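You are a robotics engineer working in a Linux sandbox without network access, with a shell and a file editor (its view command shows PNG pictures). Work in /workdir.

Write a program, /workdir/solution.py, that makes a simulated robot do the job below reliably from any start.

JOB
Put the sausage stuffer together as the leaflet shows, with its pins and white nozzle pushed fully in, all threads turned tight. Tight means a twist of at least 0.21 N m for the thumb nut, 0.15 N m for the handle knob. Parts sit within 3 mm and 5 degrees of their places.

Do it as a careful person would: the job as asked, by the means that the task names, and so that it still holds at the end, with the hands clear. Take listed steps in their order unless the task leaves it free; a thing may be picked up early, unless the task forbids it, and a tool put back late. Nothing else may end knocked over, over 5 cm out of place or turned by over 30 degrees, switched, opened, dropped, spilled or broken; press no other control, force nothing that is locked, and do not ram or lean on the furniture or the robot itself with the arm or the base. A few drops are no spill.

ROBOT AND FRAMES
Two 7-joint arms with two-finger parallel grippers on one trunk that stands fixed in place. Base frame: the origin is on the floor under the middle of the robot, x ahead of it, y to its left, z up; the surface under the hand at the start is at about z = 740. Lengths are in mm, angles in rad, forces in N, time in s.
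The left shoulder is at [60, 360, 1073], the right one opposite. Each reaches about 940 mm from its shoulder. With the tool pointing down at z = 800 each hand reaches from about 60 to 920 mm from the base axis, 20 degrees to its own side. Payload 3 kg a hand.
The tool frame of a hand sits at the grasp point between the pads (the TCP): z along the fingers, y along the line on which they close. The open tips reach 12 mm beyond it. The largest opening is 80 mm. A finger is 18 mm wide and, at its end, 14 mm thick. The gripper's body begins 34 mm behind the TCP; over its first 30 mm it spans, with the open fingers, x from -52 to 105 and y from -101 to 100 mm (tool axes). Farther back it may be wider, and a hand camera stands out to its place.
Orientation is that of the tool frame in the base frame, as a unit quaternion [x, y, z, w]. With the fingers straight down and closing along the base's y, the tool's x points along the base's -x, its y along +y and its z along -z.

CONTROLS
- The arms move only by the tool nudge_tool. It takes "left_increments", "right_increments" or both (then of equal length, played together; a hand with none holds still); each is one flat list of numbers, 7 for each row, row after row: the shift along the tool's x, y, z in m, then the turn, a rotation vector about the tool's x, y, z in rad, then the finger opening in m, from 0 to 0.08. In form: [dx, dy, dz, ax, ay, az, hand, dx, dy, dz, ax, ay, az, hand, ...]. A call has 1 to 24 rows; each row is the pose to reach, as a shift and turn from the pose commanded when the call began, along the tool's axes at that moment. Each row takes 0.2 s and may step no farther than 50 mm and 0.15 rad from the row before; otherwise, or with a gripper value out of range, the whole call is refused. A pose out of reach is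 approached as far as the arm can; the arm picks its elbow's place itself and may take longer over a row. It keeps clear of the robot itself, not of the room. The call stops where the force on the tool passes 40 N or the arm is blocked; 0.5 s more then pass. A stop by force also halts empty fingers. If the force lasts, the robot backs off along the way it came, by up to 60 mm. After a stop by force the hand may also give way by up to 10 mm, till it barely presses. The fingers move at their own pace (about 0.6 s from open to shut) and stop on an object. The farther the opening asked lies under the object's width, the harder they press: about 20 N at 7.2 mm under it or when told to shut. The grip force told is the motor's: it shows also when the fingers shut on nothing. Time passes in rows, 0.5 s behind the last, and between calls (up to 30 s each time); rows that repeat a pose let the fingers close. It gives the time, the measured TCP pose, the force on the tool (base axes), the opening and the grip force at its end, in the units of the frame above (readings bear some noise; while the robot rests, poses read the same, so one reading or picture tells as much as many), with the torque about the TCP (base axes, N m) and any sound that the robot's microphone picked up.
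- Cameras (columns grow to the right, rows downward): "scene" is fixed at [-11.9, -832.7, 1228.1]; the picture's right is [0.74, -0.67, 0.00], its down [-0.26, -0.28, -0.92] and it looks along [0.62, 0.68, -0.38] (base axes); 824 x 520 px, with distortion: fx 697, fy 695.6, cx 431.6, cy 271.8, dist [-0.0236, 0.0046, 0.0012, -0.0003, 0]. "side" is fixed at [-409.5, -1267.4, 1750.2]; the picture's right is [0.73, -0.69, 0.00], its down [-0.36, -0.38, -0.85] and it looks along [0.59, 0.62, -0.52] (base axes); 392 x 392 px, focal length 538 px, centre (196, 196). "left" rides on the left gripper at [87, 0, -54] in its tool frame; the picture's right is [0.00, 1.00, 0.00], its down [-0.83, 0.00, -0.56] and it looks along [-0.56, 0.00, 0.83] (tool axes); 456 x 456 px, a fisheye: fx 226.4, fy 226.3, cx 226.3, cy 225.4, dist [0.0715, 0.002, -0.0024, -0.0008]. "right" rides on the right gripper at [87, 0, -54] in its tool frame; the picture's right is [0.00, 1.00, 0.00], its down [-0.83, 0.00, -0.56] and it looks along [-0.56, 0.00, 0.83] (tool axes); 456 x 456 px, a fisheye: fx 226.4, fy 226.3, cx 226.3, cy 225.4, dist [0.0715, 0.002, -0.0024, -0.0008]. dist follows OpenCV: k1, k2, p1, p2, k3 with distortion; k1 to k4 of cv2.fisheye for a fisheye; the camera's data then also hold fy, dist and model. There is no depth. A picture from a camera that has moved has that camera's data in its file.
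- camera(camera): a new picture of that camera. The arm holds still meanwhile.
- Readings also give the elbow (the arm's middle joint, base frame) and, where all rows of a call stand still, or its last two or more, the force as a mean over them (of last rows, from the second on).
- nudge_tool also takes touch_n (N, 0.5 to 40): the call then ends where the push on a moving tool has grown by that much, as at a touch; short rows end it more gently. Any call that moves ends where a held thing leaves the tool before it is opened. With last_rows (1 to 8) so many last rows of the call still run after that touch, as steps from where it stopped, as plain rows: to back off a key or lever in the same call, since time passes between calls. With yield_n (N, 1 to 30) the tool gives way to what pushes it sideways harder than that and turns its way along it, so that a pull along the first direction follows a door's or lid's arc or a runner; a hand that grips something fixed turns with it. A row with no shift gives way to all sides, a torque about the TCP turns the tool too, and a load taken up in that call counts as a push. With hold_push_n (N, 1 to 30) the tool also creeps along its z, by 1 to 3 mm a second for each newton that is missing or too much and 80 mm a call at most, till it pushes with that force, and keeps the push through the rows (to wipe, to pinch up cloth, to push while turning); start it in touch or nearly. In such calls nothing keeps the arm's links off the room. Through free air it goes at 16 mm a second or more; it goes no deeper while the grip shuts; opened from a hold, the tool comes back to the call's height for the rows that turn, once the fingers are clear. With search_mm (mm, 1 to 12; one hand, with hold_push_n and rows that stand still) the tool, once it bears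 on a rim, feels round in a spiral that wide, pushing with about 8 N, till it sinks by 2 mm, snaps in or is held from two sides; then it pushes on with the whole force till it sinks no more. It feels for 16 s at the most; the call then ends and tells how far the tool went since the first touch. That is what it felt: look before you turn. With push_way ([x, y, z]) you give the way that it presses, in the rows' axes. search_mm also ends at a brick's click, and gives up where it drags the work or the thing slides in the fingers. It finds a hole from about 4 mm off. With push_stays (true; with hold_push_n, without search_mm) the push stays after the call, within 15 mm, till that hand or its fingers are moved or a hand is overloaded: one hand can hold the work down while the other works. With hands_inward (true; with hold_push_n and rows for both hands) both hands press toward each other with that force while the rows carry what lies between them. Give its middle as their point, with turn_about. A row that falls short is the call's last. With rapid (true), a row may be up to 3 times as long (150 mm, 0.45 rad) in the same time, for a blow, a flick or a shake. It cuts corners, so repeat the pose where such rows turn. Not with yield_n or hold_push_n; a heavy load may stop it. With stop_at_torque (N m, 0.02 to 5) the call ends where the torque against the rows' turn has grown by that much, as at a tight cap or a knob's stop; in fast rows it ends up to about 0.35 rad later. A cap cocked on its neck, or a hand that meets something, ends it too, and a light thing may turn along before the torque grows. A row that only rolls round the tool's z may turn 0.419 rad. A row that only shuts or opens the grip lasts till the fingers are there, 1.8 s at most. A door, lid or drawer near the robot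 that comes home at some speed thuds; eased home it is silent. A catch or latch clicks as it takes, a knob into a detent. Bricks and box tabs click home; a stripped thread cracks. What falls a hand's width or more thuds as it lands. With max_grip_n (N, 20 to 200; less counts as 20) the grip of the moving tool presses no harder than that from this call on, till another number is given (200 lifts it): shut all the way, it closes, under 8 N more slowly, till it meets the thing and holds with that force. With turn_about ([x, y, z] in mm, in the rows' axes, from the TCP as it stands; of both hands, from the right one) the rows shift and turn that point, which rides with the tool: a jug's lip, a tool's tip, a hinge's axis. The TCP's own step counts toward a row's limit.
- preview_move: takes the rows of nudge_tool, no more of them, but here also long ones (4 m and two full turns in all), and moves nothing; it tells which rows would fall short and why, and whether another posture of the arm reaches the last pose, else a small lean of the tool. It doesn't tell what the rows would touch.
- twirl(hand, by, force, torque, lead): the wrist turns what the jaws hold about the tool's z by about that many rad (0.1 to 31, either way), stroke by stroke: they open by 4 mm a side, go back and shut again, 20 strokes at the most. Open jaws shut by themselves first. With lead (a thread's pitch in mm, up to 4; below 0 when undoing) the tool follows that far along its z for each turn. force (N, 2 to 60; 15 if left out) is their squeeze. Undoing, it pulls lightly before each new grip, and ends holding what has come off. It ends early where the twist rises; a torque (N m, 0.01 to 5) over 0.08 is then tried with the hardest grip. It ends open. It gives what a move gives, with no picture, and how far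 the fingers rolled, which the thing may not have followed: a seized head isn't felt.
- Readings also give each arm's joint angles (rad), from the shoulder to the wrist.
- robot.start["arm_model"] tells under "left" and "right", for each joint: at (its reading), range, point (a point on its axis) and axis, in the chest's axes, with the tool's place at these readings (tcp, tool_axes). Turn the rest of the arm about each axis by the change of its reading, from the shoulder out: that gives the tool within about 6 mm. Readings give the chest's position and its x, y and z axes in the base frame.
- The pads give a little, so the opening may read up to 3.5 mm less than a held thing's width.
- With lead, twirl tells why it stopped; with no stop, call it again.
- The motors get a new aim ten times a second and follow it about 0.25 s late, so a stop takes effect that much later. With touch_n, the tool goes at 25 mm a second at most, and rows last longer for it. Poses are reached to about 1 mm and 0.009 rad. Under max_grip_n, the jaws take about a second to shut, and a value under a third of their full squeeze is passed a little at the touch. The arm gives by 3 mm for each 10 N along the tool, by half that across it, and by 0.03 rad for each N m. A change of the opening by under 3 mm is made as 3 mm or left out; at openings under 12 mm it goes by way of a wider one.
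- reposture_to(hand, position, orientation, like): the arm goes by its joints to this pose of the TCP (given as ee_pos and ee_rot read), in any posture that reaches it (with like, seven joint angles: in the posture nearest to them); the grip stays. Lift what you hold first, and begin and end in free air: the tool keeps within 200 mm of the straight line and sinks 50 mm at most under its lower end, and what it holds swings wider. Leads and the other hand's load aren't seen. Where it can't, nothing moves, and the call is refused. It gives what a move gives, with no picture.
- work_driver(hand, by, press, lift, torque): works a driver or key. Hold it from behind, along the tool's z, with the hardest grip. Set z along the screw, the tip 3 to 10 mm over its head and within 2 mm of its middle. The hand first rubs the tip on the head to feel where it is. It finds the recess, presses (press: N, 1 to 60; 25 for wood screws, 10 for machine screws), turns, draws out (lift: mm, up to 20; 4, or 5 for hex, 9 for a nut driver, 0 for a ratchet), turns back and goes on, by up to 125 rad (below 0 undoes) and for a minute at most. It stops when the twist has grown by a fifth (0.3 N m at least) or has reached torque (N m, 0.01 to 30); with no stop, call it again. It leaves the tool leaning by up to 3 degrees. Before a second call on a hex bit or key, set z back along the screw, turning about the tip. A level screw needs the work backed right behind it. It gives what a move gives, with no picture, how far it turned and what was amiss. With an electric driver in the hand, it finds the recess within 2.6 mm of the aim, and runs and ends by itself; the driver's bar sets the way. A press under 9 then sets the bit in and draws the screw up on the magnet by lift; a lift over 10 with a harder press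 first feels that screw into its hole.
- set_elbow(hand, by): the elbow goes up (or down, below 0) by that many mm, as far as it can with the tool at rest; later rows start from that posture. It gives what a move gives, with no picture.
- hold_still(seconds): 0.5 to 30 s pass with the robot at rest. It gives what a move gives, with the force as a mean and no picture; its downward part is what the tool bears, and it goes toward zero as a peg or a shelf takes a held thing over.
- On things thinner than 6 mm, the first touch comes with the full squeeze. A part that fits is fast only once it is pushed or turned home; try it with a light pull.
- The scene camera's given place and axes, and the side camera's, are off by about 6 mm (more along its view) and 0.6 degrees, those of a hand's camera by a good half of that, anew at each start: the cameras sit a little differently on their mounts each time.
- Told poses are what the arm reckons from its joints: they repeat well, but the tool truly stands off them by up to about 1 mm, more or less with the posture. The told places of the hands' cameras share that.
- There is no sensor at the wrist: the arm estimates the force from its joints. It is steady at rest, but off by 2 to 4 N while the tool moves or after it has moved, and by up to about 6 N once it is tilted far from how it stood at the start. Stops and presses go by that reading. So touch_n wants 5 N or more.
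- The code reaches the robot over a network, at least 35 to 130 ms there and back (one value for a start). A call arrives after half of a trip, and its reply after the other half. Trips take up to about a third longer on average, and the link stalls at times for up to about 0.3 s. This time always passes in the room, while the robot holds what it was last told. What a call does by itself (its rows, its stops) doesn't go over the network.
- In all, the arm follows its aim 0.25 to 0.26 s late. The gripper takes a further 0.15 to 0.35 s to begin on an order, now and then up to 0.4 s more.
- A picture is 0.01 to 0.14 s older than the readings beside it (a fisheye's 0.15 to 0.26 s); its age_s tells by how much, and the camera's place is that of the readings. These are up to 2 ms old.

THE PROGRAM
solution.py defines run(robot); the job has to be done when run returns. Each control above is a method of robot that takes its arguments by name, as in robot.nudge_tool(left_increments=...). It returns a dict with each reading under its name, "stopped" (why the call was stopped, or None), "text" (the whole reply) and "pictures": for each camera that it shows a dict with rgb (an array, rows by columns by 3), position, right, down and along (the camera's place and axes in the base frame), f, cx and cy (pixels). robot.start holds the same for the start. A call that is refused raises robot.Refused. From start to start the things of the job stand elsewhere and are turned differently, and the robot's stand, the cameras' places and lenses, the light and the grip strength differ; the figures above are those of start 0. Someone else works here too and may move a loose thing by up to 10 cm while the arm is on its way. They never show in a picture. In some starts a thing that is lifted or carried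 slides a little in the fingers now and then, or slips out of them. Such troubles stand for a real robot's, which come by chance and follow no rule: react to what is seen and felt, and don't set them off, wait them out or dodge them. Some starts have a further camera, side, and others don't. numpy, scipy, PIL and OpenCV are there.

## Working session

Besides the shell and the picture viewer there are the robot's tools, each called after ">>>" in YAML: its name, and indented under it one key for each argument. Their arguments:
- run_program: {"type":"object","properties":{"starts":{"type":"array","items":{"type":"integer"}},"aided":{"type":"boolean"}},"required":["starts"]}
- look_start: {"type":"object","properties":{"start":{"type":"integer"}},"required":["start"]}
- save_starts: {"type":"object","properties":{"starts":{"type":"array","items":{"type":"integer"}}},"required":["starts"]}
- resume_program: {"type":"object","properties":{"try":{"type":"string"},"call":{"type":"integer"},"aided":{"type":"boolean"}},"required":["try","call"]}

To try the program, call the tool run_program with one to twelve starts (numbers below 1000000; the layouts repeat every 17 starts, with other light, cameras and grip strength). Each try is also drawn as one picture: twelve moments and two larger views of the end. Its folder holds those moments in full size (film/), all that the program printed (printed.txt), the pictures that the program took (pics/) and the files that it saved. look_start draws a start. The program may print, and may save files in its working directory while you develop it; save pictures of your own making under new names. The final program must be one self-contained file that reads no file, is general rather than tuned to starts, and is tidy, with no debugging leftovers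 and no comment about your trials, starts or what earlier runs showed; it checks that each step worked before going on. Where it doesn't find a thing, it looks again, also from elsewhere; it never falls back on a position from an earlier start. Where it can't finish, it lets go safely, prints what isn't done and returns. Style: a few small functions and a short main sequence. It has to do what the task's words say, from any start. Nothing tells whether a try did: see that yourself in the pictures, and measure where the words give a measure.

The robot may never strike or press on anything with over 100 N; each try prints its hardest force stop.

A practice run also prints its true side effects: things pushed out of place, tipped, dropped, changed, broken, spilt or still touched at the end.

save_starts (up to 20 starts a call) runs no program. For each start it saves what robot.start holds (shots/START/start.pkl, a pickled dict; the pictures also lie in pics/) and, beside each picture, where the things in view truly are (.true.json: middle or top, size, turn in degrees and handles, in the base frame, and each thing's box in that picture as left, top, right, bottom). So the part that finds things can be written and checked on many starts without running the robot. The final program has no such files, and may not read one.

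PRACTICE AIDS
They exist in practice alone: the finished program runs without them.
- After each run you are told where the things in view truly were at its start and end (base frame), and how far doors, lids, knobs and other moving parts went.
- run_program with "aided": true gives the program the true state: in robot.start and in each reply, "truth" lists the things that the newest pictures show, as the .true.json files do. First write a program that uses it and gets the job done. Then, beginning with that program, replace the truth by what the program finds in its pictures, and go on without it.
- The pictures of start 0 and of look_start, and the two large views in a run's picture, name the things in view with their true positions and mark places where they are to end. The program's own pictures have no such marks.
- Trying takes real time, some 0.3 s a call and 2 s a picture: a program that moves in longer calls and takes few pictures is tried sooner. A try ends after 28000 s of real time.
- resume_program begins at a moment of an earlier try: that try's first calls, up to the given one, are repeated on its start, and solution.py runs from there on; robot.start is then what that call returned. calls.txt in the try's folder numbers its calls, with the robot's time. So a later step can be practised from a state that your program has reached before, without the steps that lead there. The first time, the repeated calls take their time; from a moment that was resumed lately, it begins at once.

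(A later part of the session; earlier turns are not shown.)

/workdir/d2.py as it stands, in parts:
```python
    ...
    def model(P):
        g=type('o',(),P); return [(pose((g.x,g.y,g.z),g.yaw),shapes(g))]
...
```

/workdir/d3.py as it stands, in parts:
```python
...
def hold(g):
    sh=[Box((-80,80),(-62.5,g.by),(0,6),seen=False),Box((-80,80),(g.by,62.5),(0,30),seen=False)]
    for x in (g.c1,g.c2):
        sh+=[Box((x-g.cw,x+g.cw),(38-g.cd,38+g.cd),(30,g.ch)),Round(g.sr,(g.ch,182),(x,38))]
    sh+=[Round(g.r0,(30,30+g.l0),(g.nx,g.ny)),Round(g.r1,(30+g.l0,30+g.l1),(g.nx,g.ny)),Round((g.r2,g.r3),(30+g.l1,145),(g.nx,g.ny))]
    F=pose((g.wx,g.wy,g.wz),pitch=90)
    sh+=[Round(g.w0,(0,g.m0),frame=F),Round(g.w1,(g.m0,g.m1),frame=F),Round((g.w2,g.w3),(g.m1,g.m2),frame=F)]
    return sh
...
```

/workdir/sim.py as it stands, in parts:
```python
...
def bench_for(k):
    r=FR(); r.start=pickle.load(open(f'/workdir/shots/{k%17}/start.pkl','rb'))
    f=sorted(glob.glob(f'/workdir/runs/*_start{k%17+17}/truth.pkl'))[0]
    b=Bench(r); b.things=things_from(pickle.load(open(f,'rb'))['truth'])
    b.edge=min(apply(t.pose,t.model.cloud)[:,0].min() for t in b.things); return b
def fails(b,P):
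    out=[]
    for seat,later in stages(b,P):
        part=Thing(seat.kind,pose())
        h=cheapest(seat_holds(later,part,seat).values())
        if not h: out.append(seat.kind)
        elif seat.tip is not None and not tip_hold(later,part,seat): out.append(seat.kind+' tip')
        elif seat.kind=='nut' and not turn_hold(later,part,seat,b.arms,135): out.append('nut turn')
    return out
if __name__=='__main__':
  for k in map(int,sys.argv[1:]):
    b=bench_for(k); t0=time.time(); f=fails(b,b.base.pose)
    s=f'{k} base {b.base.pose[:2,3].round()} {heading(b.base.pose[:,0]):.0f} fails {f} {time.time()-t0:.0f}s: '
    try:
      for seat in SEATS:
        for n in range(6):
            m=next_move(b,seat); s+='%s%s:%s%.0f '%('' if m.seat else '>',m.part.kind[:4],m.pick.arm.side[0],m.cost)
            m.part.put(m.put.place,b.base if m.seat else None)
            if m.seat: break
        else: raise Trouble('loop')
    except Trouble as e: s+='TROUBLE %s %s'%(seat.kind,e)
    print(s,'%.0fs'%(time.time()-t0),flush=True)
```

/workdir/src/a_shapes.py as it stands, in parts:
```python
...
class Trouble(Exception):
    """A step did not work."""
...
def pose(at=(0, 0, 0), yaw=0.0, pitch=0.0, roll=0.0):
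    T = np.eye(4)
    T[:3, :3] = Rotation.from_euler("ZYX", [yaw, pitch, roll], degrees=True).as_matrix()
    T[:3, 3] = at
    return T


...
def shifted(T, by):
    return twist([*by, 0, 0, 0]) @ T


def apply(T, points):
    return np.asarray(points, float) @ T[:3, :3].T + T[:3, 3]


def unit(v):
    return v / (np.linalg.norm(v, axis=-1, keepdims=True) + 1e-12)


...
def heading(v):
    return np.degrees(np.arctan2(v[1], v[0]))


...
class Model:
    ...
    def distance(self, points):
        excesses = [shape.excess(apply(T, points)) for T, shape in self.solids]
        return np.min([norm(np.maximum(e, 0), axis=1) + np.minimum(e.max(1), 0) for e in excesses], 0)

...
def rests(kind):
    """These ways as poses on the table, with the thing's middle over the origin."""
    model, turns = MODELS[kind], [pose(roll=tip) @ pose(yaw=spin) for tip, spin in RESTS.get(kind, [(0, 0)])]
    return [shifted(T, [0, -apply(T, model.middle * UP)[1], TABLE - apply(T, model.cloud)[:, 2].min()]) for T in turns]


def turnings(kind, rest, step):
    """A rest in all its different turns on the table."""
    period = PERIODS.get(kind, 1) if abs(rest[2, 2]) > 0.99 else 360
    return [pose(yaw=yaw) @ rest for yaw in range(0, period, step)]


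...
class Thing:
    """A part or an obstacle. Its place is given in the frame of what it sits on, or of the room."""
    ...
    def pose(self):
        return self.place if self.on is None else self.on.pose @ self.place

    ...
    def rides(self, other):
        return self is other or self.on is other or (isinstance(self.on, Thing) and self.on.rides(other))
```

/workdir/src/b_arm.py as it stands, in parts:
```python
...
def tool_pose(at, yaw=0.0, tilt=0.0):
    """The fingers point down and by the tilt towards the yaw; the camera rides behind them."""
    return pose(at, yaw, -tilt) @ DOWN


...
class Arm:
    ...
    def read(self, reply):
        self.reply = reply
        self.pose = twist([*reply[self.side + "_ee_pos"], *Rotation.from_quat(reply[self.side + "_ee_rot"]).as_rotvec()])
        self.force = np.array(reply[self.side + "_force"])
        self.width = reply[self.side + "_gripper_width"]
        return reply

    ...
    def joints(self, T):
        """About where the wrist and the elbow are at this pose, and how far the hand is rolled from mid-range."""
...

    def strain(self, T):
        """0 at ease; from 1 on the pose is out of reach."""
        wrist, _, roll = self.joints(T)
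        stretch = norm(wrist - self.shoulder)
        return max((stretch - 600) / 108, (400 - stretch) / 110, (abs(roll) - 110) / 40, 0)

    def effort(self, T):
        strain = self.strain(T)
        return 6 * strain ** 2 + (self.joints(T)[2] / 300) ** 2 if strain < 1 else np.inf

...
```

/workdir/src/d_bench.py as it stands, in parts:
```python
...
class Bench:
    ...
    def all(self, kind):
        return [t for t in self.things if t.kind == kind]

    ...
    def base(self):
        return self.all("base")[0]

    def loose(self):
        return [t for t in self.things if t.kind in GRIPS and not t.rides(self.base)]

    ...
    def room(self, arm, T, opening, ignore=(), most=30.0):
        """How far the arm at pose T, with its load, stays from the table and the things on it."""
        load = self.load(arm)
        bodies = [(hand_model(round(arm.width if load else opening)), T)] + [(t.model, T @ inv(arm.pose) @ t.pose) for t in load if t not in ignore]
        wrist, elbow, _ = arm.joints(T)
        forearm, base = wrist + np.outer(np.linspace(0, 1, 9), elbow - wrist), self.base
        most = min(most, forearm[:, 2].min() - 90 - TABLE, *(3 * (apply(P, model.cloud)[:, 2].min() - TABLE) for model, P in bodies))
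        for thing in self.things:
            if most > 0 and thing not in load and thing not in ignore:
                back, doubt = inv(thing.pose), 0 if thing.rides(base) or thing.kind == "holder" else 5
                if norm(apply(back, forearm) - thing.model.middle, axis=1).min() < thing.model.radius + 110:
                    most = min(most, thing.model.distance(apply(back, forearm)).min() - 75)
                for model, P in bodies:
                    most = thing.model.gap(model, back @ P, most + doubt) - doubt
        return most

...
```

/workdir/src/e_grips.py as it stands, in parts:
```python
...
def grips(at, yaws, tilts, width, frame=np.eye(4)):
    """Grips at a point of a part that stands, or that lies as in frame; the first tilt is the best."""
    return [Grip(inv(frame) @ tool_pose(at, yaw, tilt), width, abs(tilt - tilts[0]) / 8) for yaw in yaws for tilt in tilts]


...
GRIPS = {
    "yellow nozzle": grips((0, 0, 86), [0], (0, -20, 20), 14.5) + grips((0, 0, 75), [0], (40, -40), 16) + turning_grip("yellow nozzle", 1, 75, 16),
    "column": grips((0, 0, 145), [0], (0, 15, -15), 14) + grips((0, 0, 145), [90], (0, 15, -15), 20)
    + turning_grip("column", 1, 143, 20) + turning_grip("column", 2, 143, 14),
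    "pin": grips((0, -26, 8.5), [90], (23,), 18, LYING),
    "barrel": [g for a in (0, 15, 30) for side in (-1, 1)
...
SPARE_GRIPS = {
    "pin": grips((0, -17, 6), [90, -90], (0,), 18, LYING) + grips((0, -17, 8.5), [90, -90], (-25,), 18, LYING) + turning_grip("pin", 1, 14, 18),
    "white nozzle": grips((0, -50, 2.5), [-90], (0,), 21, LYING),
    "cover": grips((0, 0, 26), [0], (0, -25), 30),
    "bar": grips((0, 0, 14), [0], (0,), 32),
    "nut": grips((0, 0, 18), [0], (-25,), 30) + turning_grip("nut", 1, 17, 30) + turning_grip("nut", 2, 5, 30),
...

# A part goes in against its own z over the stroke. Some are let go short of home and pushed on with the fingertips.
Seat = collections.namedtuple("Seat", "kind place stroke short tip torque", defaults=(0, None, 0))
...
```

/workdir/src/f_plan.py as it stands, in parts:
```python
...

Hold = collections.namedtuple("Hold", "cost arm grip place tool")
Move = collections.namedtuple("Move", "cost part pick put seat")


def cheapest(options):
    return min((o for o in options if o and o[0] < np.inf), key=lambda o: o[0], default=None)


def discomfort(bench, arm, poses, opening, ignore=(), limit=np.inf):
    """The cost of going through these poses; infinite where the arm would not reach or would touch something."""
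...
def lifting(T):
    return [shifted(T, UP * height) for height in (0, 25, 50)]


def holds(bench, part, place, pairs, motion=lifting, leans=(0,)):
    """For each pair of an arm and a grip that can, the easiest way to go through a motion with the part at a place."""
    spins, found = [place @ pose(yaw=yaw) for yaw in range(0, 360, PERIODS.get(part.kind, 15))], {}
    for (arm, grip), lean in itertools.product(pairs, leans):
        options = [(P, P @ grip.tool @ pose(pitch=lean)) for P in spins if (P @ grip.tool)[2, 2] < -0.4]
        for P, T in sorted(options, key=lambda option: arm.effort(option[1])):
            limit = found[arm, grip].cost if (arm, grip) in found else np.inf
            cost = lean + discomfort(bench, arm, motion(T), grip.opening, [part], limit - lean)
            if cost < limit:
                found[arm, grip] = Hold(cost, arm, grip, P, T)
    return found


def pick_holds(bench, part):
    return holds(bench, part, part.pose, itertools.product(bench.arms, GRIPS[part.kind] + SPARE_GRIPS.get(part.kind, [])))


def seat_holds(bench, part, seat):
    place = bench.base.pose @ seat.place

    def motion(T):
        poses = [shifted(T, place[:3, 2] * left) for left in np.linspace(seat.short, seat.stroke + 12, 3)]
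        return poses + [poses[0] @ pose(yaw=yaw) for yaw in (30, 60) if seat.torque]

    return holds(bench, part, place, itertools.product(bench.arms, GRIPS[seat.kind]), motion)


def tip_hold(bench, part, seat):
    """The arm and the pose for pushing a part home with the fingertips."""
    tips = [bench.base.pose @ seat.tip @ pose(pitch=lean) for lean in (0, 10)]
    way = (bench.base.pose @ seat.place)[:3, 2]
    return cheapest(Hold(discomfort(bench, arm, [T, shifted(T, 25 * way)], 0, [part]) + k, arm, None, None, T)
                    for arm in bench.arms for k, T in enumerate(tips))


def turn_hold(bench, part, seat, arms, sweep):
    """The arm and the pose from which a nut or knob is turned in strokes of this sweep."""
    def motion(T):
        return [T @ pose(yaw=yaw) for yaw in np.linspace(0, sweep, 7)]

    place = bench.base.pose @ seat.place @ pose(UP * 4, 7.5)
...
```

```bash
cd /workdir; python - <<'E'
s=open('src/e_grips.py').read()
s=s.replace('"pin": grips((0, -26, 8.5), [90], (23,), 18, LYING),','"pin": grips((0, -26, 8.5), [90], (24, 29), 18, LYING),')
a=s.index('# A part goes in')
s=s[:a]+'''# A part goes in against its own z over the stroke. Some are let go short of home, to be pushed on by the fingertips or screwed.
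Seat = collections.namedtuple("Seat", "kind place stroke short tips torque", defaults=(0, (), 0))
SEATS = [
    Seat("yellow nozzle", pose((67.4, 50, 16)), 29),
    *(Seat("column", pose((x, 0, 16)), 40) for x in (-88, 88)),
    *(Seat("pin", pose((x, -10.2, 40.5)) @ LYING, 32, 6, [tool_pose((x, -53, 44.5), 90, tilt) for tilt in (33, 26)]) for x in (-88, 88)),
    Seat("barrel", pose((0, 0, 16)), 20),
    Seat("white nozzle", pose((0, -47, 40.5)) @ LYING, 25, 0,
         [tool_pose((0, -174, 41), 90, 30), *(tool_pose((0, -174, 39), yaw) for yaw in (90, -90, 0, 180))]),
    Seat("plunger", pose((0, 0, 20)), 111),
    Seat("cover", pose((0, 0, 123)), 117),
    Seat("bar", pose((0, 0, 166)), 74),
    *(Seat("nut", pose((x, 0, 178)), 14, 7, torque=0.21) for x in (-88, 88)),
    Seat("handle", pose((0, 0, 210)), 30),
    Seat("knob", pose((0, 0, 226)), 14, 7, torque=0.15),
]
PITCH = 1.25
'''
open('src/e_grips.py','w').write(s)
s=open('src/f_plan.py').read()
a=s.index('Hold = '); b=s.index('def cheapest')
s=s[:a]+'''Hold = collections.namedtuple("Hold", "cost arm grip place tool")
Move = collections.namedtuple("Move", "cost part pick put seat")
Drag = collections.namedtuple("Drag", "cost thing arm tool shift")
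Strokes = collections.namedtuple("Strokes", "cost arm tool sweep steady")


'''+s[b:]
a=s.index('def holds(')
s=s[:a]+'''def holds(bench, part, place, pairs, motion=lifting, leans=(0,)):
    """For each pair of an arm and a grip that can, the easiest way to go through a motion with the part at a place."""
    spins = [place @ pose(yaw=yaw) for yaw in range(0, 360, PERIODS.get(part.kind, 15))]
    for arm, grip in pairs:
        best = Hold(np.inf, arm, grip, None, None)
        options = [(P, P @ grip.tool @ pose(pitch=lean), lean) for P in spins for lean in leans if (P @ grip.tool)[2, 2] < -0.4]
        for P, T, lean in sorted(options, key=lambda option: option[2] + arm.effort(option[1])):
            cost = lean + discomfort(bench, arm, motion(T), grip.opening, [part], best.cost - lean)
            best = Hold(cost, arm, grip, P, T) if cost < best.cost else best
        if best.cost < np.inf:
            yield best


def pairs_of(found):
    return {(hold.arm, hold.grip): hold for hold in found}


def pick_holds(bench, part, place=None):
    pairs = itertools.product(bench.arms, GRIPS[part.kind] + SPARE_GRIPS.get(part.kind, []))
    return holds(bench, part, part.pose if place is None else place, pairs)


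def seat_holds(bench, seat):
    place = bench.base.pose @ seat.place

    def motion(T):
        poses = [shifted(T, place[:3, 2] * left) for left in np.linspace(seat.short, seat.stroke + 12, 3)]
        return poses + [poses[0] @ pose(yaw=yaw) for yaw in (30, 60) if seat.torque]

    return holds(bench, Thing(seat.kind, place), place, itertools.product(bench.arms, GRIPS[seat.kind]), motion)


def tip_hold(bench, seat):
    """The arm and the pose for pushing a part home with the fingertips."""
    way, tips = (bench.base.pose @ seat.place)[:3, 2], [bench.base.pose @ T for T in seat.tips]
    return cheapest(Hold(rank + discomfort(bench, arm, [T, shifted(T, 25 * way)], 0, [bench.seated(seat)]), arm, None, None, T)
                    for arm in bench.arms for rank, T in enumerate(tips))


def strokes(bench, seat):
    """How a nut is turned, or the knob while the other hand steadies the handle."""
    base, grip, right, left = bench.base.pose, GRIPS[seat.kind][0], *bench.arms

    def option(arm, yaw, sweep, steady=None):
        T = base @ seat.place @ pose(UP * 3, yaw) @ grip.tool
        poses = [T @ pose(yaw=yaw) for yaw in np.linspace(0, sweep, 7)]
        cost = 90 / sweep + discomfort(bench, arm, poses, 40, [bench.seated(seat)])
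        if steady:
            cost += discomfort(bench, steady[0], [steady[1], steady[1] @ pose(-45 * UP)], 44, bench.all("handle"))
            cost += np.inf if norm(arm.forearm(T)[:, None] - steady[0].forearm(steady[1]), axis=2).min() < 190 else 0
        return Strokes(cost, arm, T, sweep, steady)

    if seat.kind == "nut":
        return cheapest(option(arm, yaw, sweep) for arm in bench.arms for yaw in np.arange(0, 360, 22.5) for sweep in (135, 90))
    return cheapest(option(arm, end + yaw, sweep, (other, base @ pose(yaw=end) @ tool_pose((43, 0, 219), 180, 67)))
                    for arm, other in ((right, left), (left, right)) for end in (0, 180)
                    for yaw, sweep in ((45, 90), (45, 45), (22.5, 45), (0, 45)))


def is_open(bench, seat):
    """Whether the hands can do all that this seat needs."""
    return any(seat_holds(bench, seat)) and (not seat.tips or tip_hold(bench, seat)) and (not seat.torque or strokes(bench, seat))


def stages(bench, base_pose):
    """Each seat that is still empty, with the bench as it will be at its turn, less the loose parts."""
    base, placed = Thing("base", base_pose), []
    for seat in SEATS:
        if not bench.seated(seat):
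            yield seat, bench.with_things([base, *placed, *bench.all("holder"), *bench.all("leaflet")])
        placed.append(Thing(seat.kind, seat.place, base))


def last_stage(bench, part):
    return [stage for stage in stages(bench, bench.base.pose) if stage[0].kind == part.kind][-1]


def direct(bench, part, seat):
    puts = pairs_of(seat_holds(bench, seat))
    return cheapest(Move(pick.cost + pick.grip.cost + puts[key].cost, part, pick, puts[key], seat)
                    for key, pick in pairs_of(holds(bench, part, part.pose, puts)).items())


def free_spots(bench, part, away):
    """Places on the table that are clear of other things, and well away from some points; the best first."""
    reach = min(part.model.radius, 55)
    spots = np.array(list(itertools.product(np.arange(bench.edge + reach + 25, 800, 25), range(-600, 450, 25), [TABLE + 10])))
    gaps = [t.model.distance(apply(inv(t.pose), spots)) - (30 if t.model.half[2] > 40 else 0) for t in bench.things if t is not part]
    gaps = np.min(gaps + [norm(spots[:, :2] - point[:2], axis=1) - 190 for point in away], 0) - reach
    merit = np.where(gaps > 10, np.minimum(gaps, 70) - 0.08 * norm(spots[:, :2] - [560, 0], axis=1), -np.inf)
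    while merit.max() > -np.inf:
        spot = spots[merit.argmax()]
        merit[norm(spots - spot, axis=1) < 70] = -np.inf
        yield spot * [1, 1, 0]


def gap_round(bench, thing, place, most):
    """How near the thing would come to others at this place."""
    return min(t.model.gap(thing.model, inv(t.pose) @ place, most) for t in bench.things if not t.rides(thing) and t is not thing.on)


def lies_free(bench, part, place):
    return apply(place, part.model.cloud)[:, 0].min() > bench.edge and gap_round(bench, part, place, 18) >= 18


def transfer(bench, part, away=(), picks=None):
    """A move of the part to a place on the table from which it can go to its seat, or that is a step towards that."""
    seat, later = last_stage(bench, part)
    goals, ways = pairs_of(seat_holds(later, seat)), rests(part.kind)
    picks = pairs_of(picks or sorted(pick_holds(bench, part), key=lambda hold: hold.cost + hold.grip.cost)[:12])
    now = int(np.argmin([abs(T[2, 2] - part.pose[2, 2]) for T in ways]))
    both = later.with_things(later.things + bench.loose())

    def move_to(place, rank):
        puts = pairs_of(holds(bench, part, place, picks, leans=(0,) if rank == now else (0, 13)))
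        move = cheapest(Move(put.cost + put.grip.cost + picks[key].cost, part, picks[key], put, None) for key, put in puts.items())
        onward = (hold.cost + hold.grip.cost + goals[hold.arm, hold.grip].cost for hold in holds(both, part, place, goals))
        return move and move._replace(cost=move.cost + min(onward, default=100 * (1 + rank) + norm(place[:2, 3] - [560, 0]) / 10))

    moves = []
    for spot in itertools.islice(free_spots(bench, part, away), 14 * bool(picks)):
        places = [(shifted(T, spot), rank) for rank, rest in enumerate(ways[:now + 1]) for T in turnings(part.kind, rest, 30)]
        moves.append(cheapest(move_to(place, rank) for place, rank in places if lies_free(bench, part, place)))
        if sum(move.cost < 40 for move in moves if move) >= 3:
            break
    return cheapest(moves)


def drag(bench, thing, contact, shift, tilts=(0,), ignore=()):
    """The easiest way for closed fingers to come down at the contact and to move on by the shift."""
    def option(arm, T):
        cost = discomfort(bench, arm, lifting(T), 0, ignore)
        return Drag(cost + discomfort(bench, arm, [shifted(T, k * shift) for k in (0.5, 1)], 0, [thing], 50 - cost), thing, arm, T, shift)

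    return cheapest(option(arm, tool_pose(contact + UP * abs(tilt) / 10, heading(shift) + yaw, tilt))
                    for arm in bench.arms for yaw in range(0, 360, 30) for tilt in tilts)


def drag_free(bench, part):
    """A drag of a low part that no hand can grip to where one can."""
    later = last_stage(bench, part)[1]
    middle, cloud = apply(part.pose, part.model.middle), apply(part.pose, part.model.cloud)
    for length in (35, 55, 80, 110) if part.on is None and cloud[:, 2].max() < TABLE + 45 else ():
        drags = []
        for way in (pose(yaw=yaw)[:3, 0] for yaw in range(0, 360, 20)):
            places = [shifted(part.pose, k * length * way) for k in (0.3, 0.6, 0.8, 1)]
            if min(gap_round(bench, part, P, 6) for P in places) >= 6 and all(any(pick_holds(later, part, P)) for P in places[2:]):
                behind = next(k for k in range(200) if part.model.distance(apply(inv(part.pose), [middle - k * way]))[0] > 25)
                drags.append(drag(bench, part, [*(middle - behind * way)[:2], TABLE + 15], (length + 12) * way, (0, 15, 28, -20)))
        if cheapest(drags):
            return cheapest(drags)


def in_the_way(bench, point, possible):
    """The loose part near a point that keeps something from being possible."""
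    near = sorted(bench.loose(), key=lambda t: t.model.distance(apply(inv(t.pose), [point + UP * 60]))[0])[:6]
    for count in range(len(near)):
        for blocker in near[count:]:
            if possible(bench.with_things([t for t in bench.things if t is not blocker and t not in near[:count]])):
                return blocker


def put_aside(bench, part, away, depth=3):
    """A move that takes the part away from these points, or that makes it possible to pick it."""
    if part and depth:
        return transfer(bench, part, away) or put_aside(
            bench, in_the_way(bench, part.pose[:3, 3], lambda fewer: part in fewer.things and any(pick_holds(fewer, part))),
            [*away, part.pose[:3, 3]], depth - 1) or drag_free(bench, part)


def base_move(bench):
    """If some seat is out of reach: a move that clears the base's way, or the drag by its ring to a better place."""
    base = bench.base
    fixed = bench.with_things([t for t in bench.things if t not in bench.loose()])
    for shift in sorted(map(np.array, itertools.product(range(-270, 91, 30), range(-210, 211, 30), [0])), key=norm):
        path = [shifted(base.pose, k * shift) for k in np.linspace(0.25, 1, 4)]
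        if shift.any() and (path[-1][0, 3] < bench.edge + 75 or min(gap_round(fixed, base, P, 12) for P in path) < 12):
            continue
        if all(is_open(later, seat) for seat, later in stages(bench, path[-1])):
            if not shift.any():
                return None
            contact = base.pose[:3, 3] + 24 * unit(shift) + UP * 29.5
            blocker = next((t for t in bench.loose() if min(t.model.gap(base.model, inv(t.pose) @ P, 20) for P in path) < 20), None)
            blocker = blocker or not drag(bench, base, contact, shift, ignore=[base]) and in_the_way(
                bench, contact, lambda fewer: drag(fewer, base, contact, shift, ignore=[base]))
            move = put_aside(bench, blocker, [P[:3, 3] for P in path]) or not blocker and drag(bench, base, contact, shift + 7 * unit(shift), ignore=[base])
            if move:
                return move


def early_move(bench):
    """A move that rescues a part which the growing stuffer would hem in."""
    for part in bench.loose():
        if not any(pick_holds(last_stage(bench, part)[1], part)):
            move = put_aside(bench, part, [bench.base.pose[:3, 3]])
            if move:
                return move


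def seat_move(bench, seat):
    """The move that fills the seat, or one that prepares for that."""
    parts, middle = [t for t in bench.loose() if t.kind == seat.kind], bench.base.pose[:3, 3]
    if not is_open(bench, seat):
        place = (bench.base.pose @ seat.place)[:3, 3]
        return put_aside(bench, in_the_way(bench, place, lambda fewer: is_open(fewer, seat)), [middle, place])
    return (cheapest(direct(bench, part, seat) for part in parts) or cheapest(transfer(bench, part) for part in parts)
            or cheapest(put_aside(bench, part, [middle]) for part in parts))


def next_move(bench, seat):
    move = base_move(bench) or early_move(bench) or seat_move(bench, seat)
    if not move:
        raise Trouble("no way to bring the %s to its place" % seat.kind)
    return move
'''
open('src/f_plan.py','w').write(s)
s=open('src/b_arm.py').read()
s=s.replace('''    def strain(self''','''    def forearm(self, T):
        wrist, elbow, _ = self.joints(T)
        return wrist + np.outer(np.linspace(0, 1, 9), elbow - wrist)

    def strain(self''')
open('src/b_arm.py','w').write(s)
s=open('src/d_bench.py').read()
s=s.replace('''        wrist, elbow, _ = arm.joints(T)
        forearm, base = wrist + np.outer(np.linspace(0, 1, 9), elbow - wrist), self.base
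''','''        forearm, base = arm.forearm(T), self.base
''')
s=s.replace('''    def loose(self):''','''    def with_things(self, things):
        bench = copy.copy(self)
        bench.things = things
        return bench

    def seated(self, seat):
        return next((t for t in self.all(seat.kind) if t.on is self.base and norm(t.place[:3, 3] - seat.place[:3, 3]) < 15), None)

    def loose(self):''')
s=s.replace('return self.all("base")[0]','return self.things[0]')
open('src/d_bench.py','w').write(s)
s=open('sim.py').read()
s=s[:s.index('def fails')].replace("    b.edge=","    b.things.sort(key=lambda t:t.kind!='base'); b.edge=")+'''
if __name__=='__main__':
  for k in map(int,sys.argv[1:]):
    b=bench_for(k); t0=time.time()
    s=f'{k} base {b.base.pose[:2,3].round()} {heading(b.base.pose[:,0]):.0f}: '
    try:
      for seat in SEATS:
        for n in range(12):
            m=next_move(b,seat)
            if isinstance(m,Drag):
                s+='DRAG %s %s '%(m.thing.kind,m.shift[:2].round()); m.thing.put(shifted(m.thing.pose,m.shift-unit(m.shift)*(7 if m.thing is b.base else 12))); continue
            s+='%s%s:%s%.0f '%('' if m.seat else '>',m.part.kind[:4],m.pick.arm.side[0],m.cost)
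            m.part.put(m.put.place,b.base if m.seat else None)
            if m.seat: break
        else: raise Trouble('loop')
        if seat.torque: q=strokes(b,seat); s+='(%s%d) '%(q.arm.side[0],q.sweep)
    except Trouble as e: s+='TROUBLE %s %s'%(seat.kind,e)
    print(s,'%.0fs'%(time.time()-t0),flush=True)
'''
open('sim.py','w').write(s)
E
export OMP_NUM_THREADS=1; timeout 550 python sim.py 0 1 2 3 4 > v/o1.txt 2>&1 & timeout 550 python sim.py 5 6 7 8; wait; cat v/o1.txt
```

```text
5 base [743. -25.] -96: yell:l8 colu:l3 colu:l7 pin:l4 >pin:r7 pin:r4 barr:r3 >whit:l3 whit:l2 plun:r6 cove:r2 TROUBLE bar no way to bring the bar to its place 17s
6 base [713. -76.] -86: >pin:r9 yell:l8 colu:l6 colu:l8 pin:r3 pin:r5 barr:r1 whit:l8 plun:r2 cove:r2 >bar:l131 >bar:l131 >bar:l131 >bar:l131 >bar:l131 >bar:l131 >bar:l131 >bar:l131 >bar:l131 >bar:l131 >bar:l131 >bar:l131 TROUBLE bar loop 22s
7 base [736. -75.] 106: >pin:l111 >barr:r4 >nut:r3 DRAG base [-126.  -94.] yell:l2 colu:l10 colu:l1 >pin:l11 pin:r7 >pin:l10 pin:r7 barr:r0 >whit:l5 whit:r3 plun:r2 cove:r4 >bar:l8 bar:r5 nut:r1 (r90) >nut:r6 nut:r1 (l135) hand:r6 knob:r1 (r90)  34s
8 base [ 779. -161.] -88: yell:r9 colu:l10 colu:r10 >plun:r3 pin:r3 pin:r3 barr:r1 whit:r6 plun:r3 cove:r2 >bar:l13 bar:r8 nut:r5 (r135) nut:r2 (r135) hand:r5 knob:r7 (r90)  13s
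0 base [ 640. -150.] -90: >nut:r3 yell:r0 colu:l1 colu:r8 >pin:r9 pin:r4 >barr:r0 >nut:r1 >pin:r7 pin:r4 barr:r0 whit:r3 plun:r0 cove:r2 bar:r10 nut:r1 (r135) nut:r1 (r135) hand:r2 knob:r1 (r90)  24s
1 base [ 676. -140.] -88: yell:r5 colu:l2 colu:r7 pin:l3 TROUBLE pin no way to bring the pin to its place 6s
2 base [ 623. -170.] 125: DRAG base [-65.  65.] yell:r0 colu:l3 colu:l0 >pin:l8 >pin:l7 >pin:l7 >pin:l7 >pin:l7 >pin:l7 >pin:l7 >pin:l7 >pin:l7 >pin:l7 >pin:l7 >pin:l7 TROUBLE pin loop 24s
3 base [679. -27.] -175: >pin:l8 DRAG base [-37.   0.] yell:l3 colu:l3 colu:l1 pin:l4 pin:l3 barr:r0 whit:l7 plun:r0 cove:r6 bar:l5 nut:r4 (r135) nut:l6 (r90) hand:r2 knob:r2 (l45)  19s
4 base [553. -18.] -171: yell:r0 colu:l0 colu:l0 pin:l8 >pin:l9 pin:l4 barr:r0 whit:l4 plun:r0 cove:r2 bar:l8 nut:l1 (r90) nut:l1 (r90) hand:r2 knob:r1 (r45)  17s
```

```bash
cd /workdir; ls; wc -l src/*.py *.py
```

```text
D4.pkl
D5.pkl
Dh.pkl
base4.pkl
base5.pkl
d1.py
d2.py
d3.py
dev.py
dims.py
exp.py
feas.py
geo0.py
layouts.py
lib0.py
pics
pr.sh
runs
sfm.py
shots
sim.py
solution.py
src
start0
t1.py
t2.py
t3.py
t4.py
t5.py
tools.py
v
vis.py
  279 src/a_shapes.py
  112 src/b_arm.py
  274 src/c_vision.py
   78 src/d_bench.py
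   66 src/e_grips.py
  241 src/f_plan.py
   20 d1.py
   31 d2.py
   21 d3.py
   35 dev.py
   60 dims.py
  171 exp.py
   23 feas.py
   27 geo0.py
   23 layouts.py
   35 lib0.py
   44 sfm.py
   26 sim.py
   22 solution.py
    7 t1.py
   18 t2.py
    4 t3.py
   18 t4.py
   18 t5.py
   16 tools.py
  152 vis.py
 1821 total
```

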